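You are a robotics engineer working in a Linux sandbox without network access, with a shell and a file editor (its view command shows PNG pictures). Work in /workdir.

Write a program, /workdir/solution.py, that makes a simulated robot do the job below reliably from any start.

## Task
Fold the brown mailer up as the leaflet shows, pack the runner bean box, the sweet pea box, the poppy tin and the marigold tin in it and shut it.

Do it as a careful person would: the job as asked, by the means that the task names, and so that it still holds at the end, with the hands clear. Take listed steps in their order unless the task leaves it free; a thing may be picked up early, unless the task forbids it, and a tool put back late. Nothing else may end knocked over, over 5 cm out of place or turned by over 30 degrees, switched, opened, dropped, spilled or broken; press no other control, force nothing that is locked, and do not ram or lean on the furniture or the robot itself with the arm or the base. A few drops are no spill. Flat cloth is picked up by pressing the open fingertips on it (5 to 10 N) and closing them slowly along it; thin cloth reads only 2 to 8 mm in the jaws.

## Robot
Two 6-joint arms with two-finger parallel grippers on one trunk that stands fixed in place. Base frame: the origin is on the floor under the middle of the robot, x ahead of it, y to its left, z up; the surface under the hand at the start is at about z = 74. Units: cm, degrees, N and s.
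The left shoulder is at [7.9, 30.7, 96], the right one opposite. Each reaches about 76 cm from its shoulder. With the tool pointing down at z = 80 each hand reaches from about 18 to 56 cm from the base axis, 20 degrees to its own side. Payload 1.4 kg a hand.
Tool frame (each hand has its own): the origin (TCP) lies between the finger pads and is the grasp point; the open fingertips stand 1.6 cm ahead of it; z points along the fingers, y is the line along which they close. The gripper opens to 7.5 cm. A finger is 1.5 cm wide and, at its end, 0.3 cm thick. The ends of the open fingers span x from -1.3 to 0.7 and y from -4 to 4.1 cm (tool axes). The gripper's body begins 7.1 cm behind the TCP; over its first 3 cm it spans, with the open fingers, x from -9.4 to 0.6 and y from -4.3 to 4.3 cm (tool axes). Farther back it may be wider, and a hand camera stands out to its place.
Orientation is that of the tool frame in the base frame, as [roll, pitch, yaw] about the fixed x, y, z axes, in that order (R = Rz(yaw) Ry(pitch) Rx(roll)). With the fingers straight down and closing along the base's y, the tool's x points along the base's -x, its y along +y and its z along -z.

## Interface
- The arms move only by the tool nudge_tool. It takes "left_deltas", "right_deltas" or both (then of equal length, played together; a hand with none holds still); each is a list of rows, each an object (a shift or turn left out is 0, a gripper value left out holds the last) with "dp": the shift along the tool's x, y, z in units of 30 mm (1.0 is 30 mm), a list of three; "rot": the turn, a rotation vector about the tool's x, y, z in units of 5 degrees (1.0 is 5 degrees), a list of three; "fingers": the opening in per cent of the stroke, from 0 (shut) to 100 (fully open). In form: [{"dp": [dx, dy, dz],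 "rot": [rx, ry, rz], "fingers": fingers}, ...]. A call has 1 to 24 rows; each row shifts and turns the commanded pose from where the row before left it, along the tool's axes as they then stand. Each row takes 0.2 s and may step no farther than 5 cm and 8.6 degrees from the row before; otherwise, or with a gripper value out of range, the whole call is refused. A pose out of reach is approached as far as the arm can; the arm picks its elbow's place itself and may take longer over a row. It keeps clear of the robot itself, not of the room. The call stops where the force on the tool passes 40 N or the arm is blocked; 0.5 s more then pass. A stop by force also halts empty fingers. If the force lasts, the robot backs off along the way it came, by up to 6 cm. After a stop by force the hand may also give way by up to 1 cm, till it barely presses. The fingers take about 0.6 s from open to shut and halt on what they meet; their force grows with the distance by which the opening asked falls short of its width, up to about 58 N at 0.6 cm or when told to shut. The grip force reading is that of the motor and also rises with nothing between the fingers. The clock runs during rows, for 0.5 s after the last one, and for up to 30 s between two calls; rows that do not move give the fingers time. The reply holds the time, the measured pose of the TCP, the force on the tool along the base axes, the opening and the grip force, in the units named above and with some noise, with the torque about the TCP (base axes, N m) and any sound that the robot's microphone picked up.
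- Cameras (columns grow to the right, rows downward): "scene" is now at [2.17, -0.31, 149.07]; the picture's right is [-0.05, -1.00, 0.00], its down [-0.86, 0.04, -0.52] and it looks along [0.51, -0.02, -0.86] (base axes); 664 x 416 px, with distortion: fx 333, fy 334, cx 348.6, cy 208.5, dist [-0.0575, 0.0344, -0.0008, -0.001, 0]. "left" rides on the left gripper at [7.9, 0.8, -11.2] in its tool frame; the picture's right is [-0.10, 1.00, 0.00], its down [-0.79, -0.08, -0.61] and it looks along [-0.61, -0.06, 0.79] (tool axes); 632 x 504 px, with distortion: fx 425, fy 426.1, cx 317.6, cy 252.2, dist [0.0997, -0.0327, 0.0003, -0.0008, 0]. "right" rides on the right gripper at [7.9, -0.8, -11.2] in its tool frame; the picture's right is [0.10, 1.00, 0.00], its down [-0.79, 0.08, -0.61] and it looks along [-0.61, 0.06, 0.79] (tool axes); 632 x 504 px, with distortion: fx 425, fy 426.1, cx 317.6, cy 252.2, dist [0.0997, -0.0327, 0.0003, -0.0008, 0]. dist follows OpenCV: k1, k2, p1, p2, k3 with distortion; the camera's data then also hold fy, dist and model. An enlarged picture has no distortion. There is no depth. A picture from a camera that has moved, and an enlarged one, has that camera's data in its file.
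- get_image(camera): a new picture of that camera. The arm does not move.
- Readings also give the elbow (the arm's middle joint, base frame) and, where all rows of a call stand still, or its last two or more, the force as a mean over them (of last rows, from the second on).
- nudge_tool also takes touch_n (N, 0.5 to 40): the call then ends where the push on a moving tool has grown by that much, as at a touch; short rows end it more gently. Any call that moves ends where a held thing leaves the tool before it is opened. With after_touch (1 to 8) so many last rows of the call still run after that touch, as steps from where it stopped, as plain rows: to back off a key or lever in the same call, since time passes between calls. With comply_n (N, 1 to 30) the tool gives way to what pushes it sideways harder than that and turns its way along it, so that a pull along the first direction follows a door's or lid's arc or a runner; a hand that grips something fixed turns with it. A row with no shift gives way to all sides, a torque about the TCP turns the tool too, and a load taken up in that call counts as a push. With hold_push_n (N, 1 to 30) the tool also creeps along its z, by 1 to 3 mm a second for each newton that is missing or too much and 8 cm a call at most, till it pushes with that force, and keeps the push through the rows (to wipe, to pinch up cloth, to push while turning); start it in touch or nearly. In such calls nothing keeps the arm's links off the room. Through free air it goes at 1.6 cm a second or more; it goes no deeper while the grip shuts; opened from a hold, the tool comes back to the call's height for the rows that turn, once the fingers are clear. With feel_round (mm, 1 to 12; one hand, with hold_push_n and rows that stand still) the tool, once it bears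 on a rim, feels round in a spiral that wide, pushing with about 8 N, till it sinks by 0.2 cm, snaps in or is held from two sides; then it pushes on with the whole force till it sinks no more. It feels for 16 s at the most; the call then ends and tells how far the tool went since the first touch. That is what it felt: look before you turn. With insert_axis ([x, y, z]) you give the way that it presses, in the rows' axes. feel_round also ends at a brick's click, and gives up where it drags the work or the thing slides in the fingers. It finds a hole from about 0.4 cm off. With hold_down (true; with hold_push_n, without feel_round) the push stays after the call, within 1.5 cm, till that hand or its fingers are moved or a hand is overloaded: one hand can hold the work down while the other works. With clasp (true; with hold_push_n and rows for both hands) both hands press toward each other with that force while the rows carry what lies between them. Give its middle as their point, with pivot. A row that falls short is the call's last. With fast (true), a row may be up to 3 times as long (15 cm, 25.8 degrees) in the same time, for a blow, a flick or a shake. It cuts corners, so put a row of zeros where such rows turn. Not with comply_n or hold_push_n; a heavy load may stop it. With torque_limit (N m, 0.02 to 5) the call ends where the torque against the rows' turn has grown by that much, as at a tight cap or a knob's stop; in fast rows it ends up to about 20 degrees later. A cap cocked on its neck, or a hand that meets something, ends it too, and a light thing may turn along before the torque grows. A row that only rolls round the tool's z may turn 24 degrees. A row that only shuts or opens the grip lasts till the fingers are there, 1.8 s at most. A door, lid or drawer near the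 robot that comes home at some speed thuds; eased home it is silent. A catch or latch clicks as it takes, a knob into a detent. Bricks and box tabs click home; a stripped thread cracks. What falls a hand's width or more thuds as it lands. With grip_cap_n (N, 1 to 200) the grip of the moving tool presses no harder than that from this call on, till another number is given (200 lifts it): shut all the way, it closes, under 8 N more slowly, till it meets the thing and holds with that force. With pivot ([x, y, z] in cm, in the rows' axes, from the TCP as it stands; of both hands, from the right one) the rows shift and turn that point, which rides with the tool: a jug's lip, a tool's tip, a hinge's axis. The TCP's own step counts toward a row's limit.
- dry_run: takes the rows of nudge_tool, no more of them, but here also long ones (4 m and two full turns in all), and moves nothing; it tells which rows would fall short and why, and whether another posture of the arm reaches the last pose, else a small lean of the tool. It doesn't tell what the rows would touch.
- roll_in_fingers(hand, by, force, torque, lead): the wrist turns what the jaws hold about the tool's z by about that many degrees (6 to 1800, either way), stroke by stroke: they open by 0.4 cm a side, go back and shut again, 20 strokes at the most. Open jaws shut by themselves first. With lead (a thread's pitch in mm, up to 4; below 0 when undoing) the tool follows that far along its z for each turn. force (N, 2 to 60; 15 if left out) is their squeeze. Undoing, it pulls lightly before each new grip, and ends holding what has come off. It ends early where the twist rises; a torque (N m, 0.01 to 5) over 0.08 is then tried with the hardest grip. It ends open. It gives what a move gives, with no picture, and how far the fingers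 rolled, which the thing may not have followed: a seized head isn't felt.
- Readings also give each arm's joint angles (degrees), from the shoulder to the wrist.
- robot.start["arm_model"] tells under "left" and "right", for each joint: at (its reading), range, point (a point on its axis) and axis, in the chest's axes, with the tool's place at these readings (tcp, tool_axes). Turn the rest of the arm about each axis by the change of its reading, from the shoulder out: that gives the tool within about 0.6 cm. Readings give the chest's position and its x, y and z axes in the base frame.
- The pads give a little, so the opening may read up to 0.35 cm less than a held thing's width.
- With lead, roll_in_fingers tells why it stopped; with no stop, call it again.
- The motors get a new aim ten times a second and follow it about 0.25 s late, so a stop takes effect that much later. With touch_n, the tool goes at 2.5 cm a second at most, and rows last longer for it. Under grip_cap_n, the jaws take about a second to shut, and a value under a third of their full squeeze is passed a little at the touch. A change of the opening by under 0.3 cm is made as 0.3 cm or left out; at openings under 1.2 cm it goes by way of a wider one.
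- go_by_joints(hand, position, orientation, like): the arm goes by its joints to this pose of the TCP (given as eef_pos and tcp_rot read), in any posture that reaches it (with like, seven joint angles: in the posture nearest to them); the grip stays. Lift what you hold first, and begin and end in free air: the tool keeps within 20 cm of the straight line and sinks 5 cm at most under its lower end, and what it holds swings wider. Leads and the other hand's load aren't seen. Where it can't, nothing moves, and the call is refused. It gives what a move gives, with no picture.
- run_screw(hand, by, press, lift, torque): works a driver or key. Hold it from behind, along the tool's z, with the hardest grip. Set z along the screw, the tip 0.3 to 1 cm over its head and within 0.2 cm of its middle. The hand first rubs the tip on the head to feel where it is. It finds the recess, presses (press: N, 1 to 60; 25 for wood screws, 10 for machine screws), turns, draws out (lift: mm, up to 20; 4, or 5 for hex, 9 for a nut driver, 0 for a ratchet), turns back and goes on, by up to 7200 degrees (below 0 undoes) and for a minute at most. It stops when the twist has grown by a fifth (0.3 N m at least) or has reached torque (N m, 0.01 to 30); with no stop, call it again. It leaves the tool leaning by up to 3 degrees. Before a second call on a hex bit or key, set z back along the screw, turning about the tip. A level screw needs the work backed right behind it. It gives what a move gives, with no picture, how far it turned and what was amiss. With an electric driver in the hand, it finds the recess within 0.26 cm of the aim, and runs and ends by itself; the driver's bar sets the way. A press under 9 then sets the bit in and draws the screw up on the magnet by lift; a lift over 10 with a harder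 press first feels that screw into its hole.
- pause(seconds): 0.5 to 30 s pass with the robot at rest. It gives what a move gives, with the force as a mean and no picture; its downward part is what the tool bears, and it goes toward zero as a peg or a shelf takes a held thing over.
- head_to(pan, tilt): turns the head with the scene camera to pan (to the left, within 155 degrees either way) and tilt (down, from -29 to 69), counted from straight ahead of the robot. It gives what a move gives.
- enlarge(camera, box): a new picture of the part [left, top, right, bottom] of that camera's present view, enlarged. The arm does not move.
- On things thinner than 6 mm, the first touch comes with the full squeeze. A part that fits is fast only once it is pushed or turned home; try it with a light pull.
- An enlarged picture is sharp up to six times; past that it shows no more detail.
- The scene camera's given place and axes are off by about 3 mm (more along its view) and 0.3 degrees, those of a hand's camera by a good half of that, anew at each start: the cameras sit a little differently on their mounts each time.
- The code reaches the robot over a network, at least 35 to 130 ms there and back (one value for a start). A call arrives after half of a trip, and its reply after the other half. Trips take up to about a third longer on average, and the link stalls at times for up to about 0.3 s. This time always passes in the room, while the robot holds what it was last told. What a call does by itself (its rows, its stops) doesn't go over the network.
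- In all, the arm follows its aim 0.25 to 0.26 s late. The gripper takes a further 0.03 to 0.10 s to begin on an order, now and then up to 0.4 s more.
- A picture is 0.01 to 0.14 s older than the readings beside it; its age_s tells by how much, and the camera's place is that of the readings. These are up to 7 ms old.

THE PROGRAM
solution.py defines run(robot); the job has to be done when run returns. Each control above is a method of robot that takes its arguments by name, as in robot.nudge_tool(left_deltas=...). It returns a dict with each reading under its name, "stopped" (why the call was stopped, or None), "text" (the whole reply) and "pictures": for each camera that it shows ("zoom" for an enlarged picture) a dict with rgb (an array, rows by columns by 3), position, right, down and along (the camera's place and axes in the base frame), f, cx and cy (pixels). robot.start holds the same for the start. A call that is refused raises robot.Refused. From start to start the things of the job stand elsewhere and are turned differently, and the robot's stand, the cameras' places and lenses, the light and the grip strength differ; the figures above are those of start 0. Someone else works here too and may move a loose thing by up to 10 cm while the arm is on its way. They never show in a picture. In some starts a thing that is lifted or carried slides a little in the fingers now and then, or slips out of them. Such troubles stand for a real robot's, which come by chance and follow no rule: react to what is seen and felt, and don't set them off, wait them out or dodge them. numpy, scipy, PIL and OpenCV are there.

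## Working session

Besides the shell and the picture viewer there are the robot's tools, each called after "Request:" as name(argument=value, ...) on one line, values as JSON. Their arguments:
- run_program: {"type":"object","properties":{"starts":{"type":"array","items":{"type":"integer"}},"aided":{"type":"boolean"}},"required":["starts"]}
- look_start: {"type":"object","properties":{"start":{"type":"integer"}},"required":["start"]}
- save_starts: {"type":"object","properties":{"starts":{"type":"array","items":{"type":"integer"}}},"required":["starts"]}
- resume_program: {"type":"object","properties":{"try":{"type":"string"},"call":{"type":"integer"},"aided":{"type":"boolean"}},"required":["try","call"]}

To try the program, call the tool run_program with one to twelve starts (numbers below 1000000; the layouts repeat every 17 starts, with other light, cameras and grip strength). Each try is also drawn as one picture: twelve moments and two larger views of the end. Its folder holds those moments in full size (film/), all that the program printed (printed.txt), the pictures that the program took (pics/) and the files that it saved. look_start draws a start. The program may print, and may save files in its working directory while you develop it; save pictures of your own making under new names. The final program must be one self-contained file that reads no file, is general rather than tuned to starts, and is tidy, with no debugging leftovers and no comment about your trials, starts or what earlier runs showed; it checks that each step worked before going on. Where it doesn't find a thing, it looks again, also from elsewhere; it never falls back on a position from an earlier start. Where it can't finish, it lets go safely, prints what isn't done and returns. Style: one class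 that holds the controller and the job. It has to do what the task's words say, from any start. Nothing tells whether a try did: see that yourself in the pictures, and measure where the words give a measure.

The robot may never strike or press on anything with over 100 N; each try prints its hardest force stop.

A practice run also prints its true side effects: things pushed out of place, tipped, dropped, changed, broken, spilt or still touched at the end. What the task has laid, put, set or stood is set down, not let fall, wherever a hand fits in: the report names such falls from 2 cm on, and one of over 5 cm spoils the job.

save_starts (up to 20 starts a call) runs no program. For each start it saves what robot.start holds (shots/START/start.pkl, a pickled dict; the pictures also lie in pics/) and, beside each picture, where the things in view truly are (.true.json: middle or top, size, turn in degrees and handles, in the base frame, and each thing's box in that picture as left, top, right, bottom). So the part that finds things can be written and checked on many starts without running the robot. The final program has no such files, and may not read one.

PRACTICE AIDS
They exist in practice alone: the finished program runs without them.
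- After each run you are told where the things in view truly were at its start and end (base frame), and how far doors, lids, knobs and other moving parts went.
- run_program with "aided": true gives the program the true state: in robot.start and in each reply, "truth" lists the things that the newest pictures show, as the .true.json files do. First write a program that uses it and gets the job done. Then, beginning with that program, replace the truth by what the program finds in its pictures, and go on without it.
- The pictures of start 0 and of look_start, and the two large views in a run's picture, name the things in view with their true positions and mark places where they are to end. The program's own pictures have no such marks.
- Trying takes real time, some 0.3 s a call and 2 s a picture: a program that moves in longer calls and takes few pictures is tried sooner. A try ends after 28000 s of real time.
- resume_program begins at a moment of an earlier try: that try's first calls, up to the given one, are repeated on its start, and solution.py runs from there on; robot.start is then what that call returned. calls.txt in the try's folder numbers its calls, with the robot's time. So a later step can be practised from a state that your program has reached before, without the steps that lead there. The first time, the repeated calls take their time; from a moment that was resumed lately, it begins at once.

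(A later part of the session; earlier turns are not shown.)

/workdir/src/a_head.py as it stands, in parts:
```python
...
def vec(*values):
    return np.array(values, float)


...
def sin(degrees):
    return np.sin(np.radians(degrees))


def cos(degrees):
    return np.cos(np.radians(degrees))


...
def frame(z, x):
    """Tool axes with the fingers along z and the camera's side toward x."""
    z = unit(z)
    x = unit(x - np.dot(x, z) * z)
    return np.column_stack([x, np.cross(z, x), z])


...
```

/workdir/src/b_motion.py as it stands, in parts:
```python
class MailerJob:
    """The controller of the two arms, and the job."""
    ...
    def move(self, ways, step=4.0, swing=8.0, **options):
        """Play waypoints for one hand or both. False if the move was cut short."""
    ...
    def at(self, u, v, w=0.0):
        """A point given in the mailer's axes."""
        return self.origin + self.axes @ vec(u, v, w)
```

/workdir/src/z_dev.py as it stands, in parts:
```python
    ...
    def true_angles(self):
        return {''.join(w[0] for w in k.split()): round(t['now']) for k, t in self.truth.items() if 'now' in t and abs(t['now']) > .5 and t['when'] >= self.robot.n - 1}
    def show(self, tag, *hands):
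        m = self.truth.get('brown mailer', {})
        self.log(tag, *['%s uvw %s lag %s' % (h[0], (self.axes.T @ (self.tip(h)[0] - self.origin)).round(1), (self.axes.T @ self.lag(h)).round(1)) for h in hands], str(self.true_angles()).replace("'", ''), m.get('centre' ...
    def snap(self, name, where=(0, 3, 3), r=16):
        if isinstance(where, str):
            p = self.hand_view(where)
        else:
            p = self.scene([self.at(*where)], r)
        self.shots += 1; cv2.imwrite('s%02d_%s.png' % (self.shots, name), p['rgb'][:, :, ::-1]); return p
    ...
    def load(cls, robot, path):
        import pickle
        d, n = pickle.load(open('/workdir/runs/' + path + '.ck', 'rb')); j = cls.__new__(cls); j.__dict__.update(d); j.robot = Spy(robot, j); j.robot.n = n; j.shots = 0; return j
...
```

```bash
cd /workdir; cat src/c_vision.py src/z_dev.py dev/e6.py dev/b.sh dev/sheet.py
```

```text
    # ----- Seeing the flat blank -----

    def scene(self, points=None, margin=3.0):
        """A picture from the head, enlarged round the given points."""
        shift, rotation = self.scene_fix

        def mended(picture):
            position, view = camera_pose(picture)
            return posed(picture, position + shift, rotation @ view)

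        if points is None:
            self.overview = self.robot.get_image(camera="scene")["pictures"]["scene"]
            return mended(self.overview)
        corners = np.reshape(points, (-1, 1, 3)) + margin * np.vstack([np.eye(3), -np.eye(3)])
        pixels = project(mended(self.overview), corners.reshape(-1, 3))
        size = vec(*self.overview["rgb"].shape[1::-1])
        box = np.r_[np.clip(pixels.min(0), 0, size - 40), np.clip(pixels.max(0), 40, size)]
        reply = self.robot.enlarge(camera="scene", box=[int(b) for b in box])
        return mended(reply["pictures"]["zoom"])

    def hand_view(self, hand):
        picture = self.robot.get_image(camera=hand)["pictures"][hand]
        return posed(picture, *self.true_camera(hand, *self.true_pose(hand, self.joints(hand))))

    @staticmethod
    def colours(picture):
        """Masks of the card and of the table, and every pixel's hue without the colour cast."""
        logs = np.log(cv2.GaussianBlur(picture["rgb"].astype(np.float32), (0, 0), 0.8) + 4)
        hue = logs[..., :2] - logs[..., 1:]
        some, centre = hue[::4, ::4].reshape(-1, 2), TABLE_HUE
        for radius in (0.12, 0.09, 0.06, 0.05):
            near = np.linalg.norm(some - centre, axis=1) < radius
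            if near.sum() > 100:
                centre = some[near].mean(0)
        hue = hue - 0.8 * (centre - TABLE_HUE)
        table = np.linalg.norm(hue - TABLE_HUE, axis=2) < 0.11
        card = np.all((hue > (0.06, 0.14)) & (hue < (0.33, 0.5)), axis=2)
        return card, table, hue

    def match_blank(self, picture, origin, axes, reach, turns, scale):
        """The blank's pose, near the given one, that best fits the picture's colours."""
        card, table, _ = self.colours(picture)
        half, span = int(30 * scale), int((30 + reach) * scale)
        middle = vec(0, 7, 0)
        grid = np.arange(-span, span + 1) / scale
        plane = np.dstack([*np.meshgrid(grid, grid), np.full((len(grid),) * 2, CARD)])
        seen = sample(card * 1.0 - table, project(picture, origin + (plane + middle) @ axes.T))
        found = []
        for angle in turns:
            shape = np.zeros((2 * half + 1,) * 2, np.uint8)
            corners = (OUTLINE - middle[:2]) @ turn(Z, angle)[:2, :2].T * scale + half
            cv2.fillPoly(shape, [np.round(corners * 8).astype(np.int32)], 1, shift=3)
            pattern = 2.0 * shape - cv2.dilate(shape, np.ones((int(4 * scale) + 1,) * 2, np.uint8))
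            fit = cv2.matchTemplate(seen, pattern.astype(np.float32), cv2.TM_CCORR)
            _, score, _, place = cv2.minMaxLoc(fit)
            found.append((score, angle, (vec(*place) - (span - half)) / scale))
        _, angle, shift = max(found, key=lambda f: f[0])
        turned = axes @ turn(Z, angle)
        return origin + axes @ (middle + np.r_[shift, 0]) - turned @ middle, turned

    @staticmethod
    def find_edges(picture, layers, points, normals, reach):
        """Look across each expected edge for the step from card to table."""
        red, card, table = layers
        pixels = project(picture, points)
        tangent = project(picture, points + 0.05 * np.cross(Z, normals)) - pixels
        across = tangent[:, ::-1] * (1, -1) / (np.linalg.norm(tangent, axis=1)[:, None] + 1e-9)
        outward = project(picture, points + 0.05 * normals) - pixels
        across *= np.sign(np.sum(across * outward, axis=1))[:, None]
        steps = np.arange(-reach - 6, reach + 6.01, 0.5)
        lines = (pixels[:, None] + steps[:, None] * across[:, None]).transpose(2, 0, 1)[::-1]
        level = map_coordinates(red, lines, order=1, mode="nearest")
        on_card, on_table = (map_coordinates(mask, lines, order=0) for mask in (card, table))
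        drop = np.pad(level[:, :-2] - level[:, 2:], ((0, 0), (1, 1)))
        k = np.arange(12, len(steps) - 12)
        score = drop[:, k] * (on_card[:, k - 5] & on_card[:, k - 9]
                              & (on_table[:, k + 5] | on_table[:, k + 8] | on_table[:, k + 12]))
        best, each = k[score.argmax(1)], np.arange(len(points))
        a, b, c = (drop[each, best + n] for n in (-1, 0, 1))
        offset = steps[best] + np.clip(0.25 * (a - c) / np.minimum(a - 2 * b + c, -1e-6), -0.5, 0.5)
        good = (score.max(1) > 6) & in_view(picture, pixels, 6)
        return good, pixels + offset[:, None] * across, across

    def fit_view(self, picture, origin, axes):
        """The camera's pose if the blank lies at the given one, and that pose's weight matrix."""
        card, table, _ = self.colours(picture)
        layers = cv2.GaussianBlur(picture["rgb"][..., 0].astype(np.float32), (0, 0), 0.7), card, table
        rough, rough_axes = self.match_blank(picture, origin, axes, 4, range(-8, 9, 2), 3)
        position, view = camera_pose(picture)
        position = origin + axes @ rough_axes.T @ (position - rough)
        view = axes @ rough_axes.T @ view
        points, normals = map(np.vstack, zip(*[along_edges(p) for p in [OUTLINE] + SLOTS]))
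        points, normals = origin + CARD * Z + points @ axes[:, :2].T, normals @ axes[:, :2].T

        def camera(x):
            return posed(picture, position + x[:3], turn(x[3:]) @ view)

        x = np.zeros(6)
        for reach in (25, 14, 7, 3, 2):
            good, edges, across = self.find_edges(camera(x), layers, points, normals, reach)
            if good.sum() < 60:
                return None
            fit = least_squares(
                lambda x: np.r_[np.sum((project(camera(x), points[good]) - edges[good])
                                       * across[good], axis=1), 0.1 * x],
                x, loss="cauchy", f_scale=max(reach / 5, 0.5))
            x = fit.x
        if np.mean(np.abs(fit.fun[:-6]) < 1) < 0.85:
            return None
        return camera_pose(camera(x)), fit.jac.T @ fit.jac

    def find_blank(self):
        """Locate the flat blank from the head; its known size also trues that camera."""
        for _ in range(3):
            origin, axes = self.match_blank(self.scene(), vec(36, 0, TABLE), np.eye(3), 32,
                                            range(0, 360, 6), 1)
            picture = self.scene(origin + OUTLINE @ axes[:, :2].T, 2)
            origin, axes = self.match_blank(picture, origin, axes, 3, range(-6, 7), 3)
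            fitted = self.fit_view(picture, origin, axes)
            if fitted is None:
                continue
            (position, view), _ = fitted
            given, given_view = camera_pose(picture)
            twist = turn(Z, turn_of(given_view @ view.T)[2])
            self.axes = twist @ axes
            self.origin = np.r_[(given + twist @ (origin - position))[:2], TABLE]
            if not self.scene_fix[0].any():
                self.scene_fix = (position - given)[2] * Z, twist @ view @ given_view.T
            return
        raise Unfinished("the flat mailer was not found")

    # ----- Calibrating the arms on the blank -----

    def is_free(self, hand, tip, axes, guess=None, floor=TABLE + 4):
        """Joint angles if the pose is in easy reach and clear of the table and the robot's stand."""
        tcp = tip - axes @ TIP
        camera, heel = tcp + axes @ (9, 0, -11), tcp + axes @ (-9, 0, -7)
        if min(camera[2], heel[2]) < floor + 2 or min(camera[0], heel[0]) < 23:
            return None
        angles, margin = self.inverse(hand, tcp, axes, guess)
        return angles if margin > 7 else None

    def calibration_poses(self, hand, count):
        """Varied poses from which the hand's camera sees much of the blank's outline."""
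        rng = np.random.default_rng(0)
        outline = self.origin + along_edges(OUTLINE, 1.0)[0] @ self.axes[:, :2].T
        poses = []
        for _ in range(3000):
            tip = vec(rng.uniform(30, 46), -SIDE[hand] * rng.uniform(-4, 26), rng.uniform(81, 87))
            axes = turn(np.r_[rng.uniform(-38, 38, 2), 0]) @ turn(Z, rng.uniform(-90, 90)) @ DOWN
            camera = posed(self.lens[hand], *self.true_camera(hand, tip - axes @ TIP, axes))
            pixels = project(camera, outline)
            pixels = pixels[in_view(camera, pixels, 10) & (pixels[:, 1] < 300)]
            if len(pixels) > 55 and np.sqrt(np.linalg.eigvalsh(np.cov(pixels.T))[0]) > 55:
                angles = self.is_free(hand, tip, axes)
                if angles is not None and np.all(np.abs(angles[3:] - (15, 90, 0)) < (60, 55, 85)):
                    poses.append((angles, tip, axes))
            if len(poses) == 60:
                break
        chosen = poses[:1]
        while len(chosen) < min(count, len(poses)):
            chosen.append(max(poses, key=lambda p: min(np.linalg.norm(p[0] - c[0]) for c in chosen)))
        return [pose[1:] for pose in sorted(chosen, key=lambda p: p[0][5])]

    def fit_errors(self, hand, views):
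        """Fit the arm's errors to views (joint angles, camera pose, weight). Gives the worst miss."""
        terms = []
        for angles, (position, view), weight in views:
            lever = np.eye(6)
            lever[:3, 3:] = np.radians(np.cross(np.eye(3), 16 * view[:, 2]).T)
            spread = lever @ np.linalg.inv(weight) @ lever.T + np.diag([0.05] * 3 + [0.1] * 3) ** 2
            terms.append((angles, self.gravity_torques(hand, angles), position, view, lever,
                          np.linalg.inv(np.linalg.cholesky(spread))))

        def misses(errors):
            out = [(errors - ERROR_MEAN) / ERROR_SPREAD]
            for angles, torques, position, view, lever, whiten in terms:
                pose = self.true_pose(hand, angles, errors, torques)
                at, axes = self.true_camera(hand, *pose, errors)
                spin = np.degrees(cv2.Rodrigues(axes @ view.T)[0].ravel())
                out.append(whiten @ lever @ np.r_[at - position, spin])
            return np.concatenate(out)

        fit = least_squares(misses, self.errors[hand], x_scale=10 * ERROR_SPREAD, max_nfev=8)
        self.errors[hand] = fit.x
        self.aim[hand] = self.tip(hand, self.command[hand])
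        return np.linalg.norm(fit.fun[len(ERROR_MEAN):].reshape(-1, 6), axis=1)

    def calibrate(self, hand, count=8):
        views = []
        for tip, axes in self.calibration_poses(hand, count):
            self.move({hand: [(tip, axes, 0), (tip, axes)]})
            fitted = self.fit_view(self.hand_view(hand), self.origin, self.axes)
            if fitted:
                views.append((self.joints(hand), *fitted))
        self.park(hand)
        misses = self.fit_errors(hand, views)
        self.log("calibrated", hand, len(views), misses, self.errors[hand])

    # ----- development only -----
    calls = 0
    shots = 0
    truth = None
    def log(self, *a): print('[%.0f]' % self.reply['time'], *a, flush=True)
    def trace(self, deltas):
        self.note(self.reply)
        extra=[l[:200] for l in self.reply['text'].split('\n') if not l.startswith(('time','left_','right_','chest','head','left joints','right joints')) and 'as much as was asked' not in l]
        if extra: self.log('!!', extra)
    def note(self, r):
        if self.truth is None: self.truth = {}
        for t in r.get('truth', []): self.truth[t['name'].replace('brown mailer ', '')] = dict(t, when=self.robot.n)
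    def true_angles(self):
        return {''.join(w[0] for w in k.split()): round(t['now']) for k, t in self.truth.items() if 'now' in t and abs(t['now']) > .5 and t['when'] >= self.robot.n - 1}
    def show(self, tag, *hands):
        m = self.truth.get('brown mailer', {})
        self.log(tag, *['%s uvw %s lag %s' % (h[0], (self.axes.T @ (self.tip(h)[0] - self.origin)).round(1), (self.axes.T @ self.lag(h)).round(1)) for h in hands], str(self.true_angles()).replace("'", ''), m.get('centre'), m.get('yaw'), m.get('tilt') or '')
    def snap(self, name, where=(0, 3, 3), r=16):
        if isinstance(where, str):
            p = self.hand_view(where)
        else:
            p = self.scene([self.at(*where)], r)
        self.shots += 1; cv2.imwrite('s%02d_%s.png' % (self.shots, name), p['rgb'][:, :, ::-1]); return p
    def save(self, name):
        import pickle, os
        d = {k: v for k, v in self.__dict__.items() if k != 'robot'}
        pickle.dump((d, self.robot.n), open(name + '.ck', 'wb')); self.log('CHECKPOINT', name, os.path.basename(os.getcwd()), 'call', self.robot.n)
    @classmethod
    def load(cls, robot, path):
        import pickle
        d, n = pickle.load(open('/workdir/runs/' + path + '.ck', 'rb')); j = cls.__new__(cls); j.__dict__.update(d); j.robot = Spy(robot, j); j.robot.n = n; j.shots = 0; return j
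    @classmethod
    def fresh(cls, robot):
        j = cls(robot); j.robot = Spy(robot, j); j.note(robot.start); return j

class Spy:
    def __init__(s, r, j): s.r = r; s.n = 0; s.j = j; s.start = r.start; s.Refused = r.Refused
    def __getattr__(s, k):
        def f(**kw):
            out = getattr(s.r, k)(**kw); s.n += 1; s.j.note(out); return out
        return f
np.set_printoptions(precision=2, suppress=True, linewidth=220)
def run(robot):
    j=MailerJob.load(robot,'010_start8/held'); j.origin=j.origin+vec(.1,-.2,0)
    U,V=j.axes[:,0],j.axes[:,1]
    def flatten():
        R=frame(-Z*cos(10)-U*sin(10),-V)
        j.move({'right':[(j.at(25,0,6),R,0),(j.at(20,0,7),R),(j.at(20.5,0,-1),R),(j.at(20.5,0,3),R)]}); j.show('flat')
    for tilt,opening,push,rise in ((20,0,2.5,(1,2.2)),(20,0,1.5,(1,2.2)),(35,0,2.5,(1,2.2)),(10,7.5,2.5,(1,2.2)),(25,7.5,2.5,(1,2.2)),(25,7.5,1.5,(1,2.2))):
        R=frame(-Z*cos(tilt)-U*sin(tilt),-V); off=R[:,1]*np.sign(R[:,1]@U)*(opening/2+.15 if opening else 0)
        P=lambda u,w:(j.at(u,0,w)-off,R,opening)
        j.move({'right':[P(24,4),P(23,1),P(23,-.2)]})
        j.move({'right':[P(22.2-push,-.2)]},step=1); j.show((tilt,opening,push),'right')
        j.move({'right':[P(22.2-push-rise[0],rise[1])]},step=1.3); j.show('  up','right')
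        if j.true_angles(): j.snap('c',(18,0,2),5)
        j.move({'right':[P(25,3)]},step=2); j.show('  off')
        if j.true_angles(): flatten()
#!/bin/bash
cd /workdir; cat src/[a-y]_*.py src/z_dev.py "$@" > solution.py; python3 -m py_compile solution.py
import sys,glob,os
from PIL import Image,ImageDraw
run=sorted(glob.glob('/workdir/runs/*'))[-1] if sys.argv[1]=='last' else glob.glob('/workdir/runs/%s_*'%sys.argv[1])[0]
pat=sys.argv[2] if len(sys.argv)>2 else 's[0-9]*.png'
cols=int(sys.argv[3]) if len(sys.argv)>3 else 3
w=int(sys.argv[4]) if len(sys.argv)>4 else 560
fs=sorted(sum([glob.glob(run+'/'+p) for p in pat.split(',')],[]))
ims=[Image.open(f).convert('RGB') for f in fs]
ims=[i.resize((w,int(i.size[1]*w/i.size[0])),Image.LANCZOS) for i in ims]
h=max(i.size[1] for i in ims); rows=(len(ims)+cols-1)//cols
W=Image.new('RGB',(w*cols,h*rows))
for k,(f,i) in enumerate(zip(fs,ims)):
    d=ImageDraw.Draw(i); d.rectangle([0,0,170,12],fill='black'); d.text((2,0),os.path.basename(f),fill='yellow'); W.paste(i,(w*(k%cols),h*(k//cols)))
W.save('/workdir/pics/sheet.png'); print(run,len(fs),W.size)
```

View /workdir/start0/pics/000_scene.png

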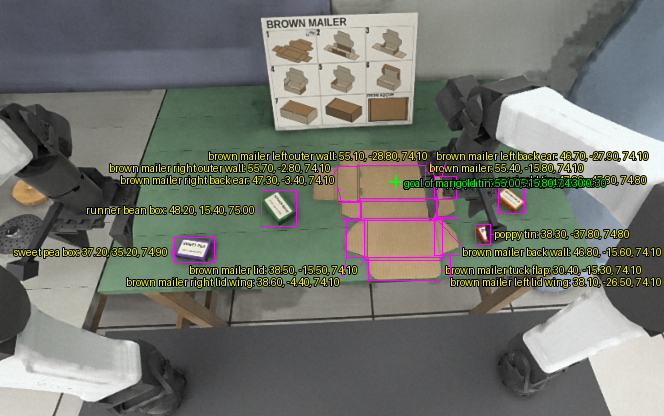

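```bash
cd /workdir; ls runs pics; cat runs/011_start8/printed.txt | tail -40; cat shots/8/pics/*scene.true.json | python3 -c "
import sys,json
d=json.load(sys.stdin)
for t in (d if isinstance(d,list) else d.get('things',d)): print(t)"
```

```text
pics:
a.png
all0.png
all1.png
blank.png
leaf.png
sheet.png

runs:
002_start0
003_start2
004_start9
005_start2
006_start9
007_start8
008_start12
008_start3
008_start8
009_start8
010_start8
011_start8
[66] (20, 0, 2.5) r uvw [22.1  0.2  0.1] lag [2.4 0.2 0.3] {} [39.5, -7.1, 74.1] -82.0 
[67]   up r uvw [21.9  0.1  1.8] lag [ 3.2  0.1 -0.4] {riw: 6, rwt: 6, row: 2} [39.5, -7.1, 74.1] -82.0 
[68]   off {} [39.5, -7.1, 74.1] -82.0 
[71] (20, 0, 1.5) r uvw [22.2  0.3  0.1] lag [1.5 0.3 0.3] {} [39.5, -7.1, 74.1] -82.0 
[72]   up r uvw [22.   0.2  1.7] lag [ 2.3  0.2 -0.5] {riw: 4, rwt: 4, row: 4} [39.5, -7.1, 74.1] -82.0 
[73]   off {riw: 1, rwt: 1} [39.5, -7.1, 74.1] -82.0 
[76] flat {} [39.5, -7.1, 74.1] -82.0 
[79] (35, 0, 2.5) r uvw [22.1  0.4  0.2] lag [2.4 0.4 0.4] {} [39.5, -7.1, 74.1] -82.0 
[80]   up r uvw [19.   0.   1.7] lag [ 0.3  0.  -0.5] {} [39.6, -7.1, 74.1] -82.0 
[81]   off {} [39.6, -7.1, 74.1] -82.0 
[84] (10, 7.5, 2.5) r uvw [18.2  0.1  0.4] lag [ 2.3  0.1 -0. ] {} [39.6, -7.1, 74.1] -82.0 
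[86]   up r uvw [17.9 -0.   2.4] lag [ 3.  -0.  -0.5] {riw: 7, rwt: 7, row: 3} [39.6, -7.1, 74.1] -82.0 
[87]   off {} [39.6, -7.1, 74.1] -82.0 
[90] (25, 7.5, 2.5) r uvw [18.5  0.3  1.5] lag [2.3 0.3 0.1] {} [39.6, -7.1, 74.1] -82.0 
[91]   up r uvw [18.2  0.1  3. ] lag [ 3.1  0.1 -0.9] {riw: 5, rwt: 5, row: 3} [39.6, -7.1, 74.1] -82.0 
[93]   off {riw: 1} [39.6, -7.2, 74.1] -82.0 
[95] flat {} [39.6, -7.2, 74.1] -82.0 
[98] (25, 7.5, 1.5) r uvw [18.6  0.   1.6] lag [1.4 0.  0.1] {} [39.6, -7.2, 74.1] -82.0 
[99]   up r uvw [18.3 -0.1  3.2] lag [ 2.1 -0.1 -0.6] {riw: 5, rwt: 5, row: 3} [39.6, -7.2, 74.1] -82.0 
[100]   off {riw: 1} [39.6, -7.2, 74.1] -82.0 
[102] flat {} [39.6, -7.2, 74.1] -82.0 
{'name': 'brown mailer', 'centre': [39.4, -6.9, 74.1], 'size': [20.1, 11.3, 0.3], 'yaw': -82.0, 'tilt': 0, 'foot_top_z': [74.0, 74.3], 'box': [344, 232, 424, 277]}
{'name': 'runner bean box', 'centre': [50.6, 17.7, 75.0], 'size': [8.5, 5.2, 2.0], 'yaw': -42.0, 'tilt': 0, 'foot_top_z': [74.0, 76.0]}
{'name': 'brown mailer inside', 'top': [39.8, -6.8, 74.3], 'size': [15.7, 8.6], 'yaw': -82.0}
{'name': 'sweet pea box', 'centre': [30.8, 37.5, 74.9], 'size': [7.5, 4.8, 1.8], 'yaw': 104.0, 'tilt': 0, 'foot_top_z': [74.0, 75.8], 'box': [194, 263, 227, 288]}
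{'name': 'poppy tin', 'centre': [44.0, -43.9, 74.8], 'size': [6.2, 4.2, 1.7], 'yaw': 118.0, 'tilt': 0, 'foot_top_z': [74.0, 75.7], 'box': [502, 231, 531, 254]}
{'name': 'marigold tin', 'centre': [60.8, -43.6, 74.8], 'size': [6.2, 4.2, 1.7], 'yaw': -31.0, 'tilt': 0, 'foot_top_z': [74.0, 75.7], 'box': [491, 182, 512, 204]}
{'name': 'brown mailer left front ear', 'centre': [29.4, 4.1, 74.1], 'handles': [[29.5, 6.1, 74.1]], 'moves': 'turns', 'axis': [0.99, 0.13, 0.0], 'pivot': [29.5, 1.6, 74.1], 'now': -0.0, 'shut_open': [90.0, 0.0], 'box': [328, 278, 350, 299]}
{'name': 'brown mailer left wall top', 'centre': [37.2, 9.2, 74.1], 'moves': 'turns', 'axis': [0.99, 0.13, 0.0], 'pivot': [37.3, 8.9, 74.1], 'now': 0.0, 'shut_open': [90.0, 0.0], 'box': [320, 241, 324, 279]}
{'name': 'brown mailer left inner wall', 'centre': [36.8, 12.4, 74.1], 'handles': [[36.5, 14.4, 74.1]], 'moves': 'turns', 'axis': [0.99, 0.13, 0.0], 'pivot': [37.2, 9.6, 74.1], 'now': 0.0, 'shut_open': [90.0, 0.0], 'box': [299, 242, 322, 280]}
{'name': 'brown mailer left outer wall', 'centre': [37.7, 6.0, 74.1], 'moves': 'turns', 'axis': [0.99, 0.13, 0.0], 'pivot': [38.0, 3.1, 74.1], 'now': -0.0, 'shut_open': [90.0, 0.0], 'box': [322, 239, 347, 280]}
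{'name': 'brown mailer front wall', 'centre': [31.0, -8.0, 74.1], 'moves': 'turns', 'axis': [-0.13, 0.99, 0.0], 'pivot': [33.8, -7.6, 74.1], 'now': 0.0, 'shut_open': [90.0, 0.0], 'box': [348, 270, 428, 299]}
{'name': 'brown mailer left back ear', 'centre': [46.1, 6.4, 74.1], 'handles': [[45.4, 8.3, 74.1]], 'moves': 'turns', 'axis': [0.99, 0.13, 0.0], 'pivot': [46.6, 4.0, 74.1], 'now': 0.0, 'shut_open': [90.0, 0.0], 'box': [325, 223, 333, 239]}
{'name': 'brown mailer back wall', 'centre': [47.9, -5.7, 74.1], 'moves': 'turns', 'axis': [0.13, -0.99, 0.0], 'pivot': [45.0, -6.1, 74.1], 'now': -0.0, 'shut_open': [90.0, 0.0], 'box': [347, 215, 414, 238]}
{'name': 'brown mailer right front ear', 'centre': [32.7, -20.1, 74.1], 'handles': [[33.4, -22.0, 74.1]], 'moves': 'turns', 'axis': [-0.99, -0.13, 0.0], 'pivot': [32.2, -17.7, 74.1], 'now': -0.0, 'shut_open': [90.0, 0.0], 'box': [423, 269, 446, 291]}
{'name': 'brown mailer left lid wing', 'centre': [54.8, 6.4, 74.1], 'handles': [[55.7, 8.5, 74.1]], 'moves': 'turns', 'axis': [0.99, 0.13, 0.0], 'pivot': [54.8, 4.3, 74.1], 'now': 0.0, 'shut_open': [90.0, 0.0]}
{'name': 'brown mailer right inner wall', 'centre': [42.0, -26.1, 74.1], 'handles': [[42.3, -28.2, 74.1]], 'moves': 'turns', 'axis': [-0.99, -0.13, 0.0], 'pivot': [41.6, -23.3, 74.1], 'now': 0.0, 'shut_open': [90.0, 0.0], 'box': [438, 230, 468, 267]}
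```

View /workdir/pics/leaf.png

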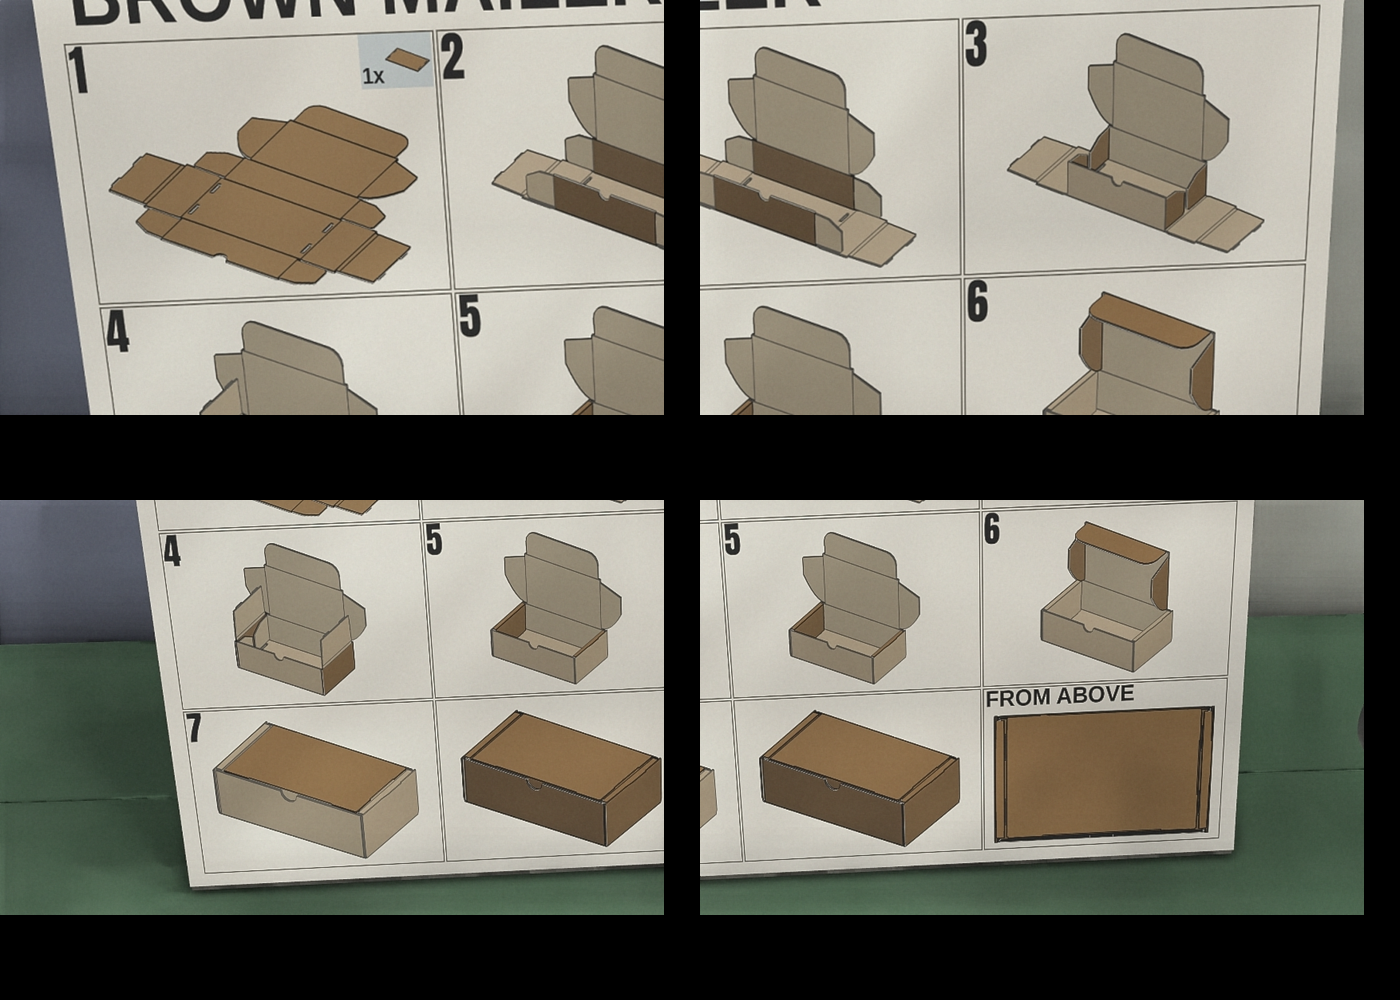

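View /workdir/pics/all0.png

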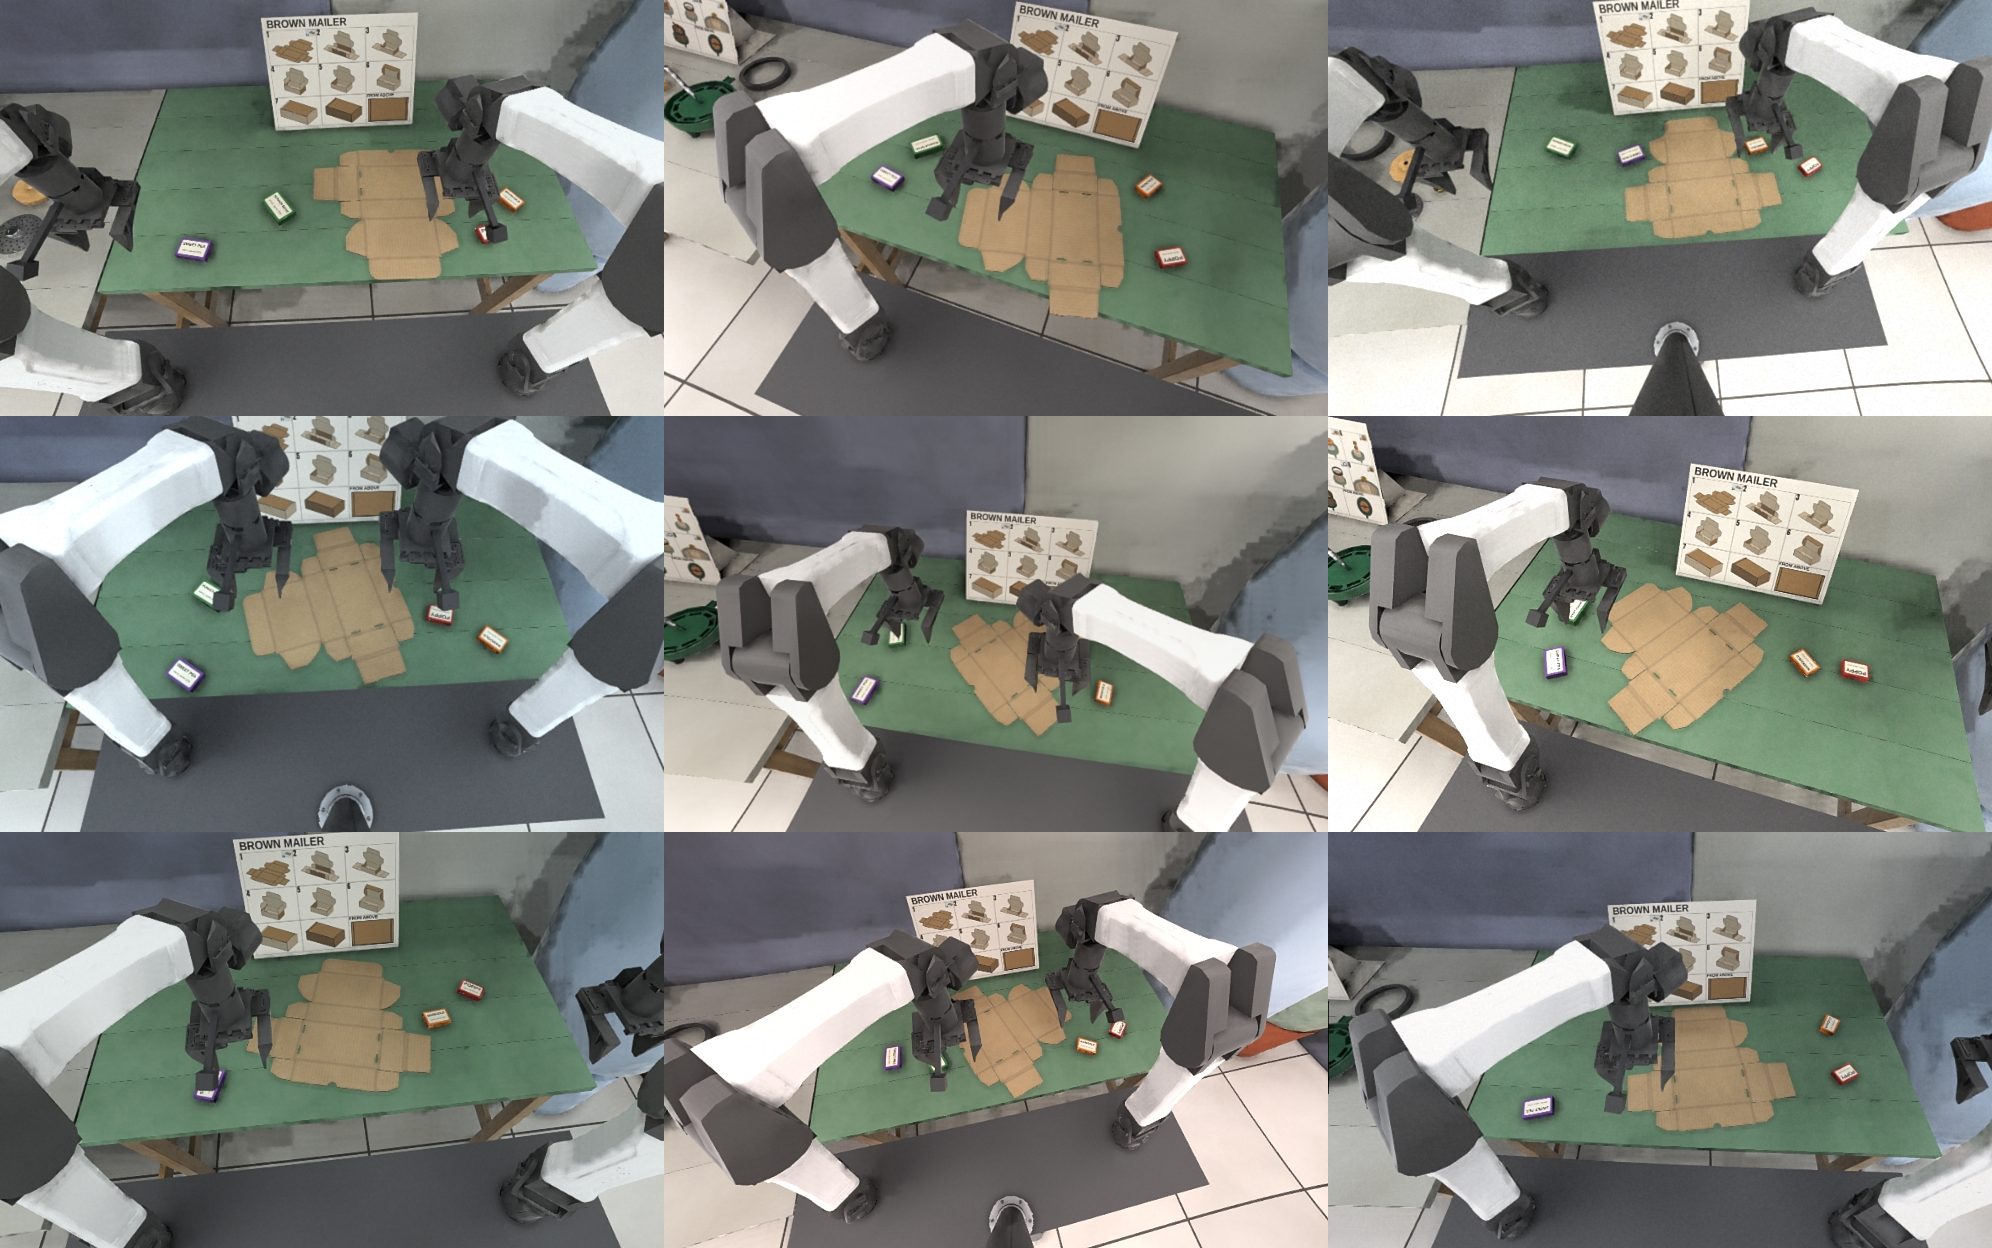

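```bash
cd /workdir; cat > dev/e7.py <<'E'
def run(robot):
    j=MailerJob.load(robot,'010_start8/held'); j.origin=j.origin+vec(.1,-.2,0)
    U,V=j.axes[:,0],j.axes[:,1]
    tilt=20
    R=frame(-Z*cos(tilt)-U*sin(tilt),-V)
    P=lambda u,w:(j.at(u,0,w),R,0)
    j.move({'right':[P(24,4),P(23,1),P(23,-.2)]})
    j.move({'right':[P(20,-.2)]},step=1); j.show('push','right')
    for u,w in ((19,2.2),(18,3.5),(16.5,4.5),(15,4.5),(13.5,4.5),(12,4.5),(11,4.5)):
        j.move({'right':[P(u,w)]},step=1.3); j.show((u,w),'right'); j.snap('a',(15,0,4),8)
    j.move({'right':[P(19,5)]},step=2); j.show('off','right')
    j.robot.pause(seconds=5); j.show('later')
    j.snap('a',(15,0,4),8)
E
dev/b.sh dev/e7.py
```

```text
(no output)
```

Request:
resume_program(try="010_start8", call=45, aided=true)

```text
start 8: the program ran to its end; ended at 81 s after 19 calls; force stops 0; side effects: seed mailer is still touched; picture: runs/012_start8/film.png
truly, at the start (base frame, cm): brown mailer middle [39.4, -6.9, 74.1], turned -82.0 degrees; runner bean box middle [50.6, 17.7, 75.0], turned -42.0 degrees; brown mailer inside top [39.8, -6.8, 74.3], turned -82.0 degrees; sweet pea box middle [30.8, 37.5, 74.9], turned 104.0 degrees; poppy tin middle [44.0, -43.9, 74.8], turned 118.0 degrees; marigold tin middle [60.8, -43.6, 74.8], turned -31.0 degrees; brown mailer left front ear middle [29.4, 4.1, 74.1], turned to -0.0 degrees (shut 90.0, open 0.0); brown mailer left wall top middle [37.2, 9.2, 74.1], turned to 0.0 degrees (shut 90.0, open 0.0); brown mailer left inner wall middle [36.8, 12.4, 74.1], turned to 0.0 degrees (shut 90.0, open 0.0); brown mailer left outer wall middle [37.7, 6.0, 74.1], turned to -0.0 degrees (shut 90.0, open 0.0); brown mailer front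 wall middle [31.0, -8.0, 74.1], turned to 0.0 degrees (shut 90.0, open 0.0); brown mailer left back ear middle [46.1, 6.4, 74.1], turned to 0.0 degrees (shut 90.0, open 0.0); brown mailer back wall middle [47.9, -5.7, 74.1], turned to -0.0 degrees (shut 90.0, open 0.0); brown mailer right front ear middle [32.7, -20.1, 74.1], turned to -0.0 degrees (shut 90.0, open 0.0); brown mailer left lid wing middle [54.8, 6.4, 74.1], turned to 0.0 degrees (shut 90.0, open 0.0); brown mailer right inner wall middle [42.0, -26.1, 74.1], turned to 0.0 degrees (shut 90.0, open 0.0)
truly, at the end (base frame, cm): brown mailer middle [39.5, -7.1, 74.1], turned -82.0 degrees; runner bean box middle [50.6, 17.7, 75.0], turned -42.0 degrees; brown mailer inside top [39.9, -7.0, 74.3], turned -82.0 degrees; poppy tin middle [44.0, -43.9, 74.8], turned 118.0 degrees; marigold tin middle [60.8, -43.6, 74.8], turned -31.0 degrees; brown mailer right inner wall middle [42.2, -26.3, 74.2], turned to -0.2 degrees (shut 90.0, open 0.0); brown mailer right wall top middle [41.7, -23.2, 74.2], turned to -0.3 degrees (shut 90.0, open 0.0); brown mailer right outer wall middle [41.3, -20.0, 74.2], turned to 0.3 degrees (shut 90.0, open 0.0); brown mailer back wall middle [48.0, -5.9, 74.1], turned to -0.0 degrees (shut 90.0, open 0.0); brown mailer left outer wall middle [37.8, 5.8, 74.2], turned to 0.0 degrees (shut 90.0, open 0.0); brown mailer front wall middle [31.1, -8.3, 74.2], turned to 0.0 degrees (shut 90.0, open 0.0); brown mailer left back ear middle [46.2, 6.2, 74.2], turned to 0.0 degrees (shut 90.0, open 0.0); brown mailer left front ear middle [29.5, 3.9, 74.2], turned to 0.0 degrees (shut 90.0, open 0.0); brown mailer right front ear middle [32.9, -20.4, 74.2], turned to 0.0 degrees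 (shut 90.0, open 0.0); brown mailer left wall top middle [37.3, 9.0, 74.2], turned to -0.0 degrees (shut 90.0, open 0.0); brown mailer right back ear middle [49.5, -18.1, 74.2], turned to 0.0 degrees (shut 90.0, open 0.0)
truly, parts that move: brown mailer left front ear turns from 90 (shut) to 0 (open) degrees: -0 at the start, -0 to -0 on the way, 0 at the end; brown mailer left wall top turns from 90 (shut) to 0 (open) degrees: 0 at the start, 0 to 0 on the way, -0 at the end; brown mailer left inner wall turns from 90 (shut) to 0 (open) degrees: 0 at the start, 0 to 0 on the way, -0 at the end; brown mailer left outer wall turns from 90 (shut) to 0 (open) degrees: -0 at the start, -0 to -0 on the way, 0 at the end; brown mailer front wall turns from 90 (shut) to 0 (open) degrees: 0 at the start, 0 to 0 on the way, 0 at the end; brown mailer left back ear turns from 90 (shut) to 0 (open) degrees: 0 at the start, 0 to 0 on the way, 0 at the end; brown mailer back wall turns from 90 (shut) to 0 (open) degrees: -0 at the start, -0 to -0 on the way, -0 at the end; brown mailer right front ear turns from 90 (shut) to 0 (open) degrees: -0 at the start, -0 to -0 on the way, 0 at the end
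[66] push r uvw [22.1  0.2  0.1] lag [2.1 0.2 0.3] {} [39.5, -7.1, 74.1] -82.0 
[67] (19, 2.2) r uvw [21.9  0.1  1.7] lag [ 2.9  0.1 -0.5] {riw: 5, rwt: 5, row: 2} [39.5, -7.1, 74.1] -82.0 
[68] (18, 3.5) r uvw [18.2  0.1  3.1] lag [ 0.2  0.1 -0.4] {} [39.5, -7.1, 74.1] -82.0 
[69] (16.5, 4.5) r uvw [16.7  0.1  4.2] lag [ 0.2  0.1 -0.3] {} [39.5, -7.1, 74.1] -82.0 
[70] (15, 4.5) r uvw [15.  -0.2  4.1] lag [ 0.  -0.2 -0.4] {} [39.5, -7.1, 74.1] -82.0 
[71] (13.5, 4.5) r uvw [13.5 -0.1  4.2] lag [ 0.  -0.1 -0.3] {} [39.5, -7.1, 74.1] -82.0 
[72] (12, 4.5) r uvw [12.1 -0.   4.1] lag [ 0.1 -0.  -0.4] {} [39.5, -7.1, 74.1] -82.0 
[74] (11, 4.5) r uvw [11.1 -0.1  4.1] lag [ 0.1 -0.1 -0.4] {} [39.5, -7.1, 74.1] -82.0 
[75] off r uvw [18.9  0.   5.1] lag [-0.1  0.   0.1] {} [39.5, -7.1, 74.1] -82.0 
[75] later {} [39.5, -7.1, 74.1] -82.0
```

```bash
cd /workdir; python3 dev/sheet.py last 's01*.png,s02*.png' 2 700; python3 - <<'E'
from PIL import Image
import glob
print(glob.glob('/workdir/runs/012_start8/*'), glob.glob('/workdir/runs/012_start8/film/*'))
E
```

```text
/workdir/runs/012_start8 2 (1400, 437)
['/workdir/runs/012_start8/s06_a.png', '/workdir/runs/012_start8/film', '/workdir/runs/012_start8/calls.txt', '/workdir/runs/012_start8/solution.py', '/workdir/runs/012_start8/s02_a.png', '/workdir/runs/012_start8/s04_a.png', '/workdir/runs/012_start8/s05_a.png', '/workdir/runs/012_start8/printed.txt', '/workdir/runs/012_start8/s03_a.png', '/workdir/runs/012_start8/s01_a.png', '/workdir/runs/012_start8/s07_a.png', '/workdir/runs/012_start8/s08_a.png', '/workdir/runs/012_start8/pics', '/workdir/runs/012_start8/film.png'] ['/workdir/runs/012_start8/film/10_81s.png', '/workdir/runs/012_start8/film/04_67s.png', '/workdir/runs/012_start8/film/01_61s.png', '/workdir/runs/012_start8/film/03_67s.png',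 '/workdir/runs/012_start8/film/06_72s.png', '/workdir/runs/012_start8/film/11_81s.png', '/workdir/runs/012_start8/film/07_81s.png', '/workdir/runs/012_start8/film/08_81s.png', '/workdir/runs/012_start8/film/02_67s.png', '/workdir/runs/012_start8/film/05_72s.png', '/workdir/runs/012_start8/film/09_81s.png', '/workdir/runs/012_start8/film/00_61s.png']
```

View /workdir/pics/sheet.png

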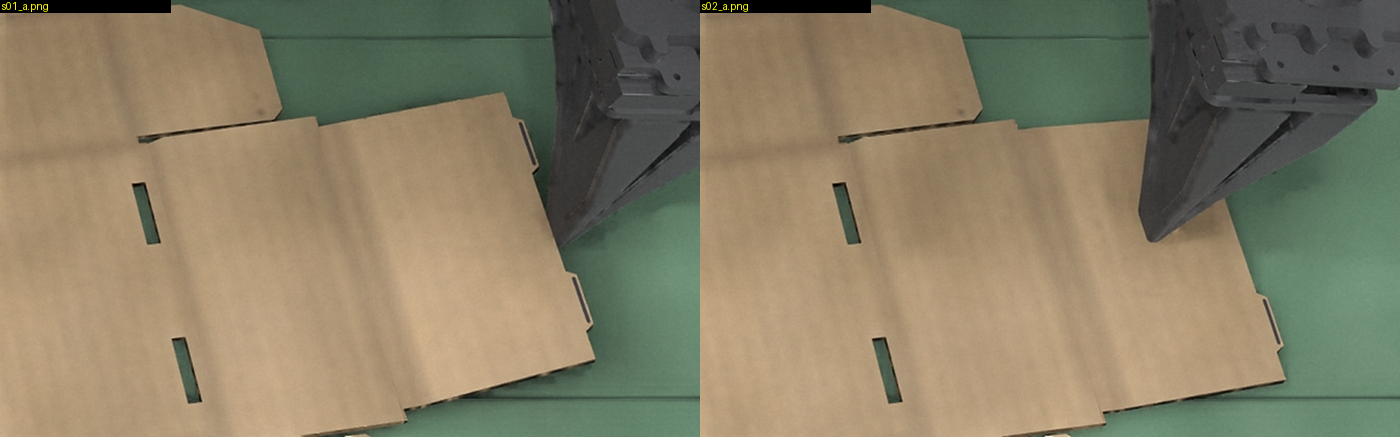

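```bash
cd /workdir; python3 - <<'E'
import pickle
s=pickle.load(open('shots/8/start.pkl','rb'))
print(s['arm_model']['right']['range'])
E
cat > dev/e7.py <<'E'
def run(robot):
    j=MailerJob.load(robot,'010_start8/held'); j.origin=j.origin+vec(.1,-.2,0)
    U,V=j.axes[:,0],j.axes[:,1]
    tilt=20
    R=frame(-Z*cos(tilt)-U*sin(tilt),-V)
    P=lambda u,w:(j.at(u,0,w),R,0)
    for push,way in ((20,[(19,2.2),(17,4),(14,4.5)]),(20.5,[(19.5,1.5),(18,2.5),(16,3),(14,3)]),(20.5,[(19.5,1.2),(17,1.2),(15,2)])):
        j.move({'right':[P(24,4),P(23,1),P(23,-.2)]})
        j.move({'right':[P(push,-.2)]},step=1); j.show('push','right')
        j.move({'right':[P(*p) for p in way]},step=4); j.show(way,'right'); j.snap('a',(15,0,4),8)
        if j.true_angles(): break
    else: return
    for u,w in ((12,4.5),(11,4.5),(10.3,4.5)):
        j.move({'right':[P(u,w)]},step=1.3); j.show((u,w),'right'); j.snap('a',(15,0,4),8)
    j.move({'right':[P(19,5)]},step=2); j.show('off','right')
    j.robot.pause(seconds=5); j.show('later')
    j.snap('a',(15,0,4),8)
E
dev/b.sh dev/e7.py
```

```text
[[-148.0, 173.0], [-88.0, 118.0], [0.0, 0.0], [2.0, 175.0], [-88.0, 88.0], [2.0, 178.0], [-118.0, 118.0]]
```

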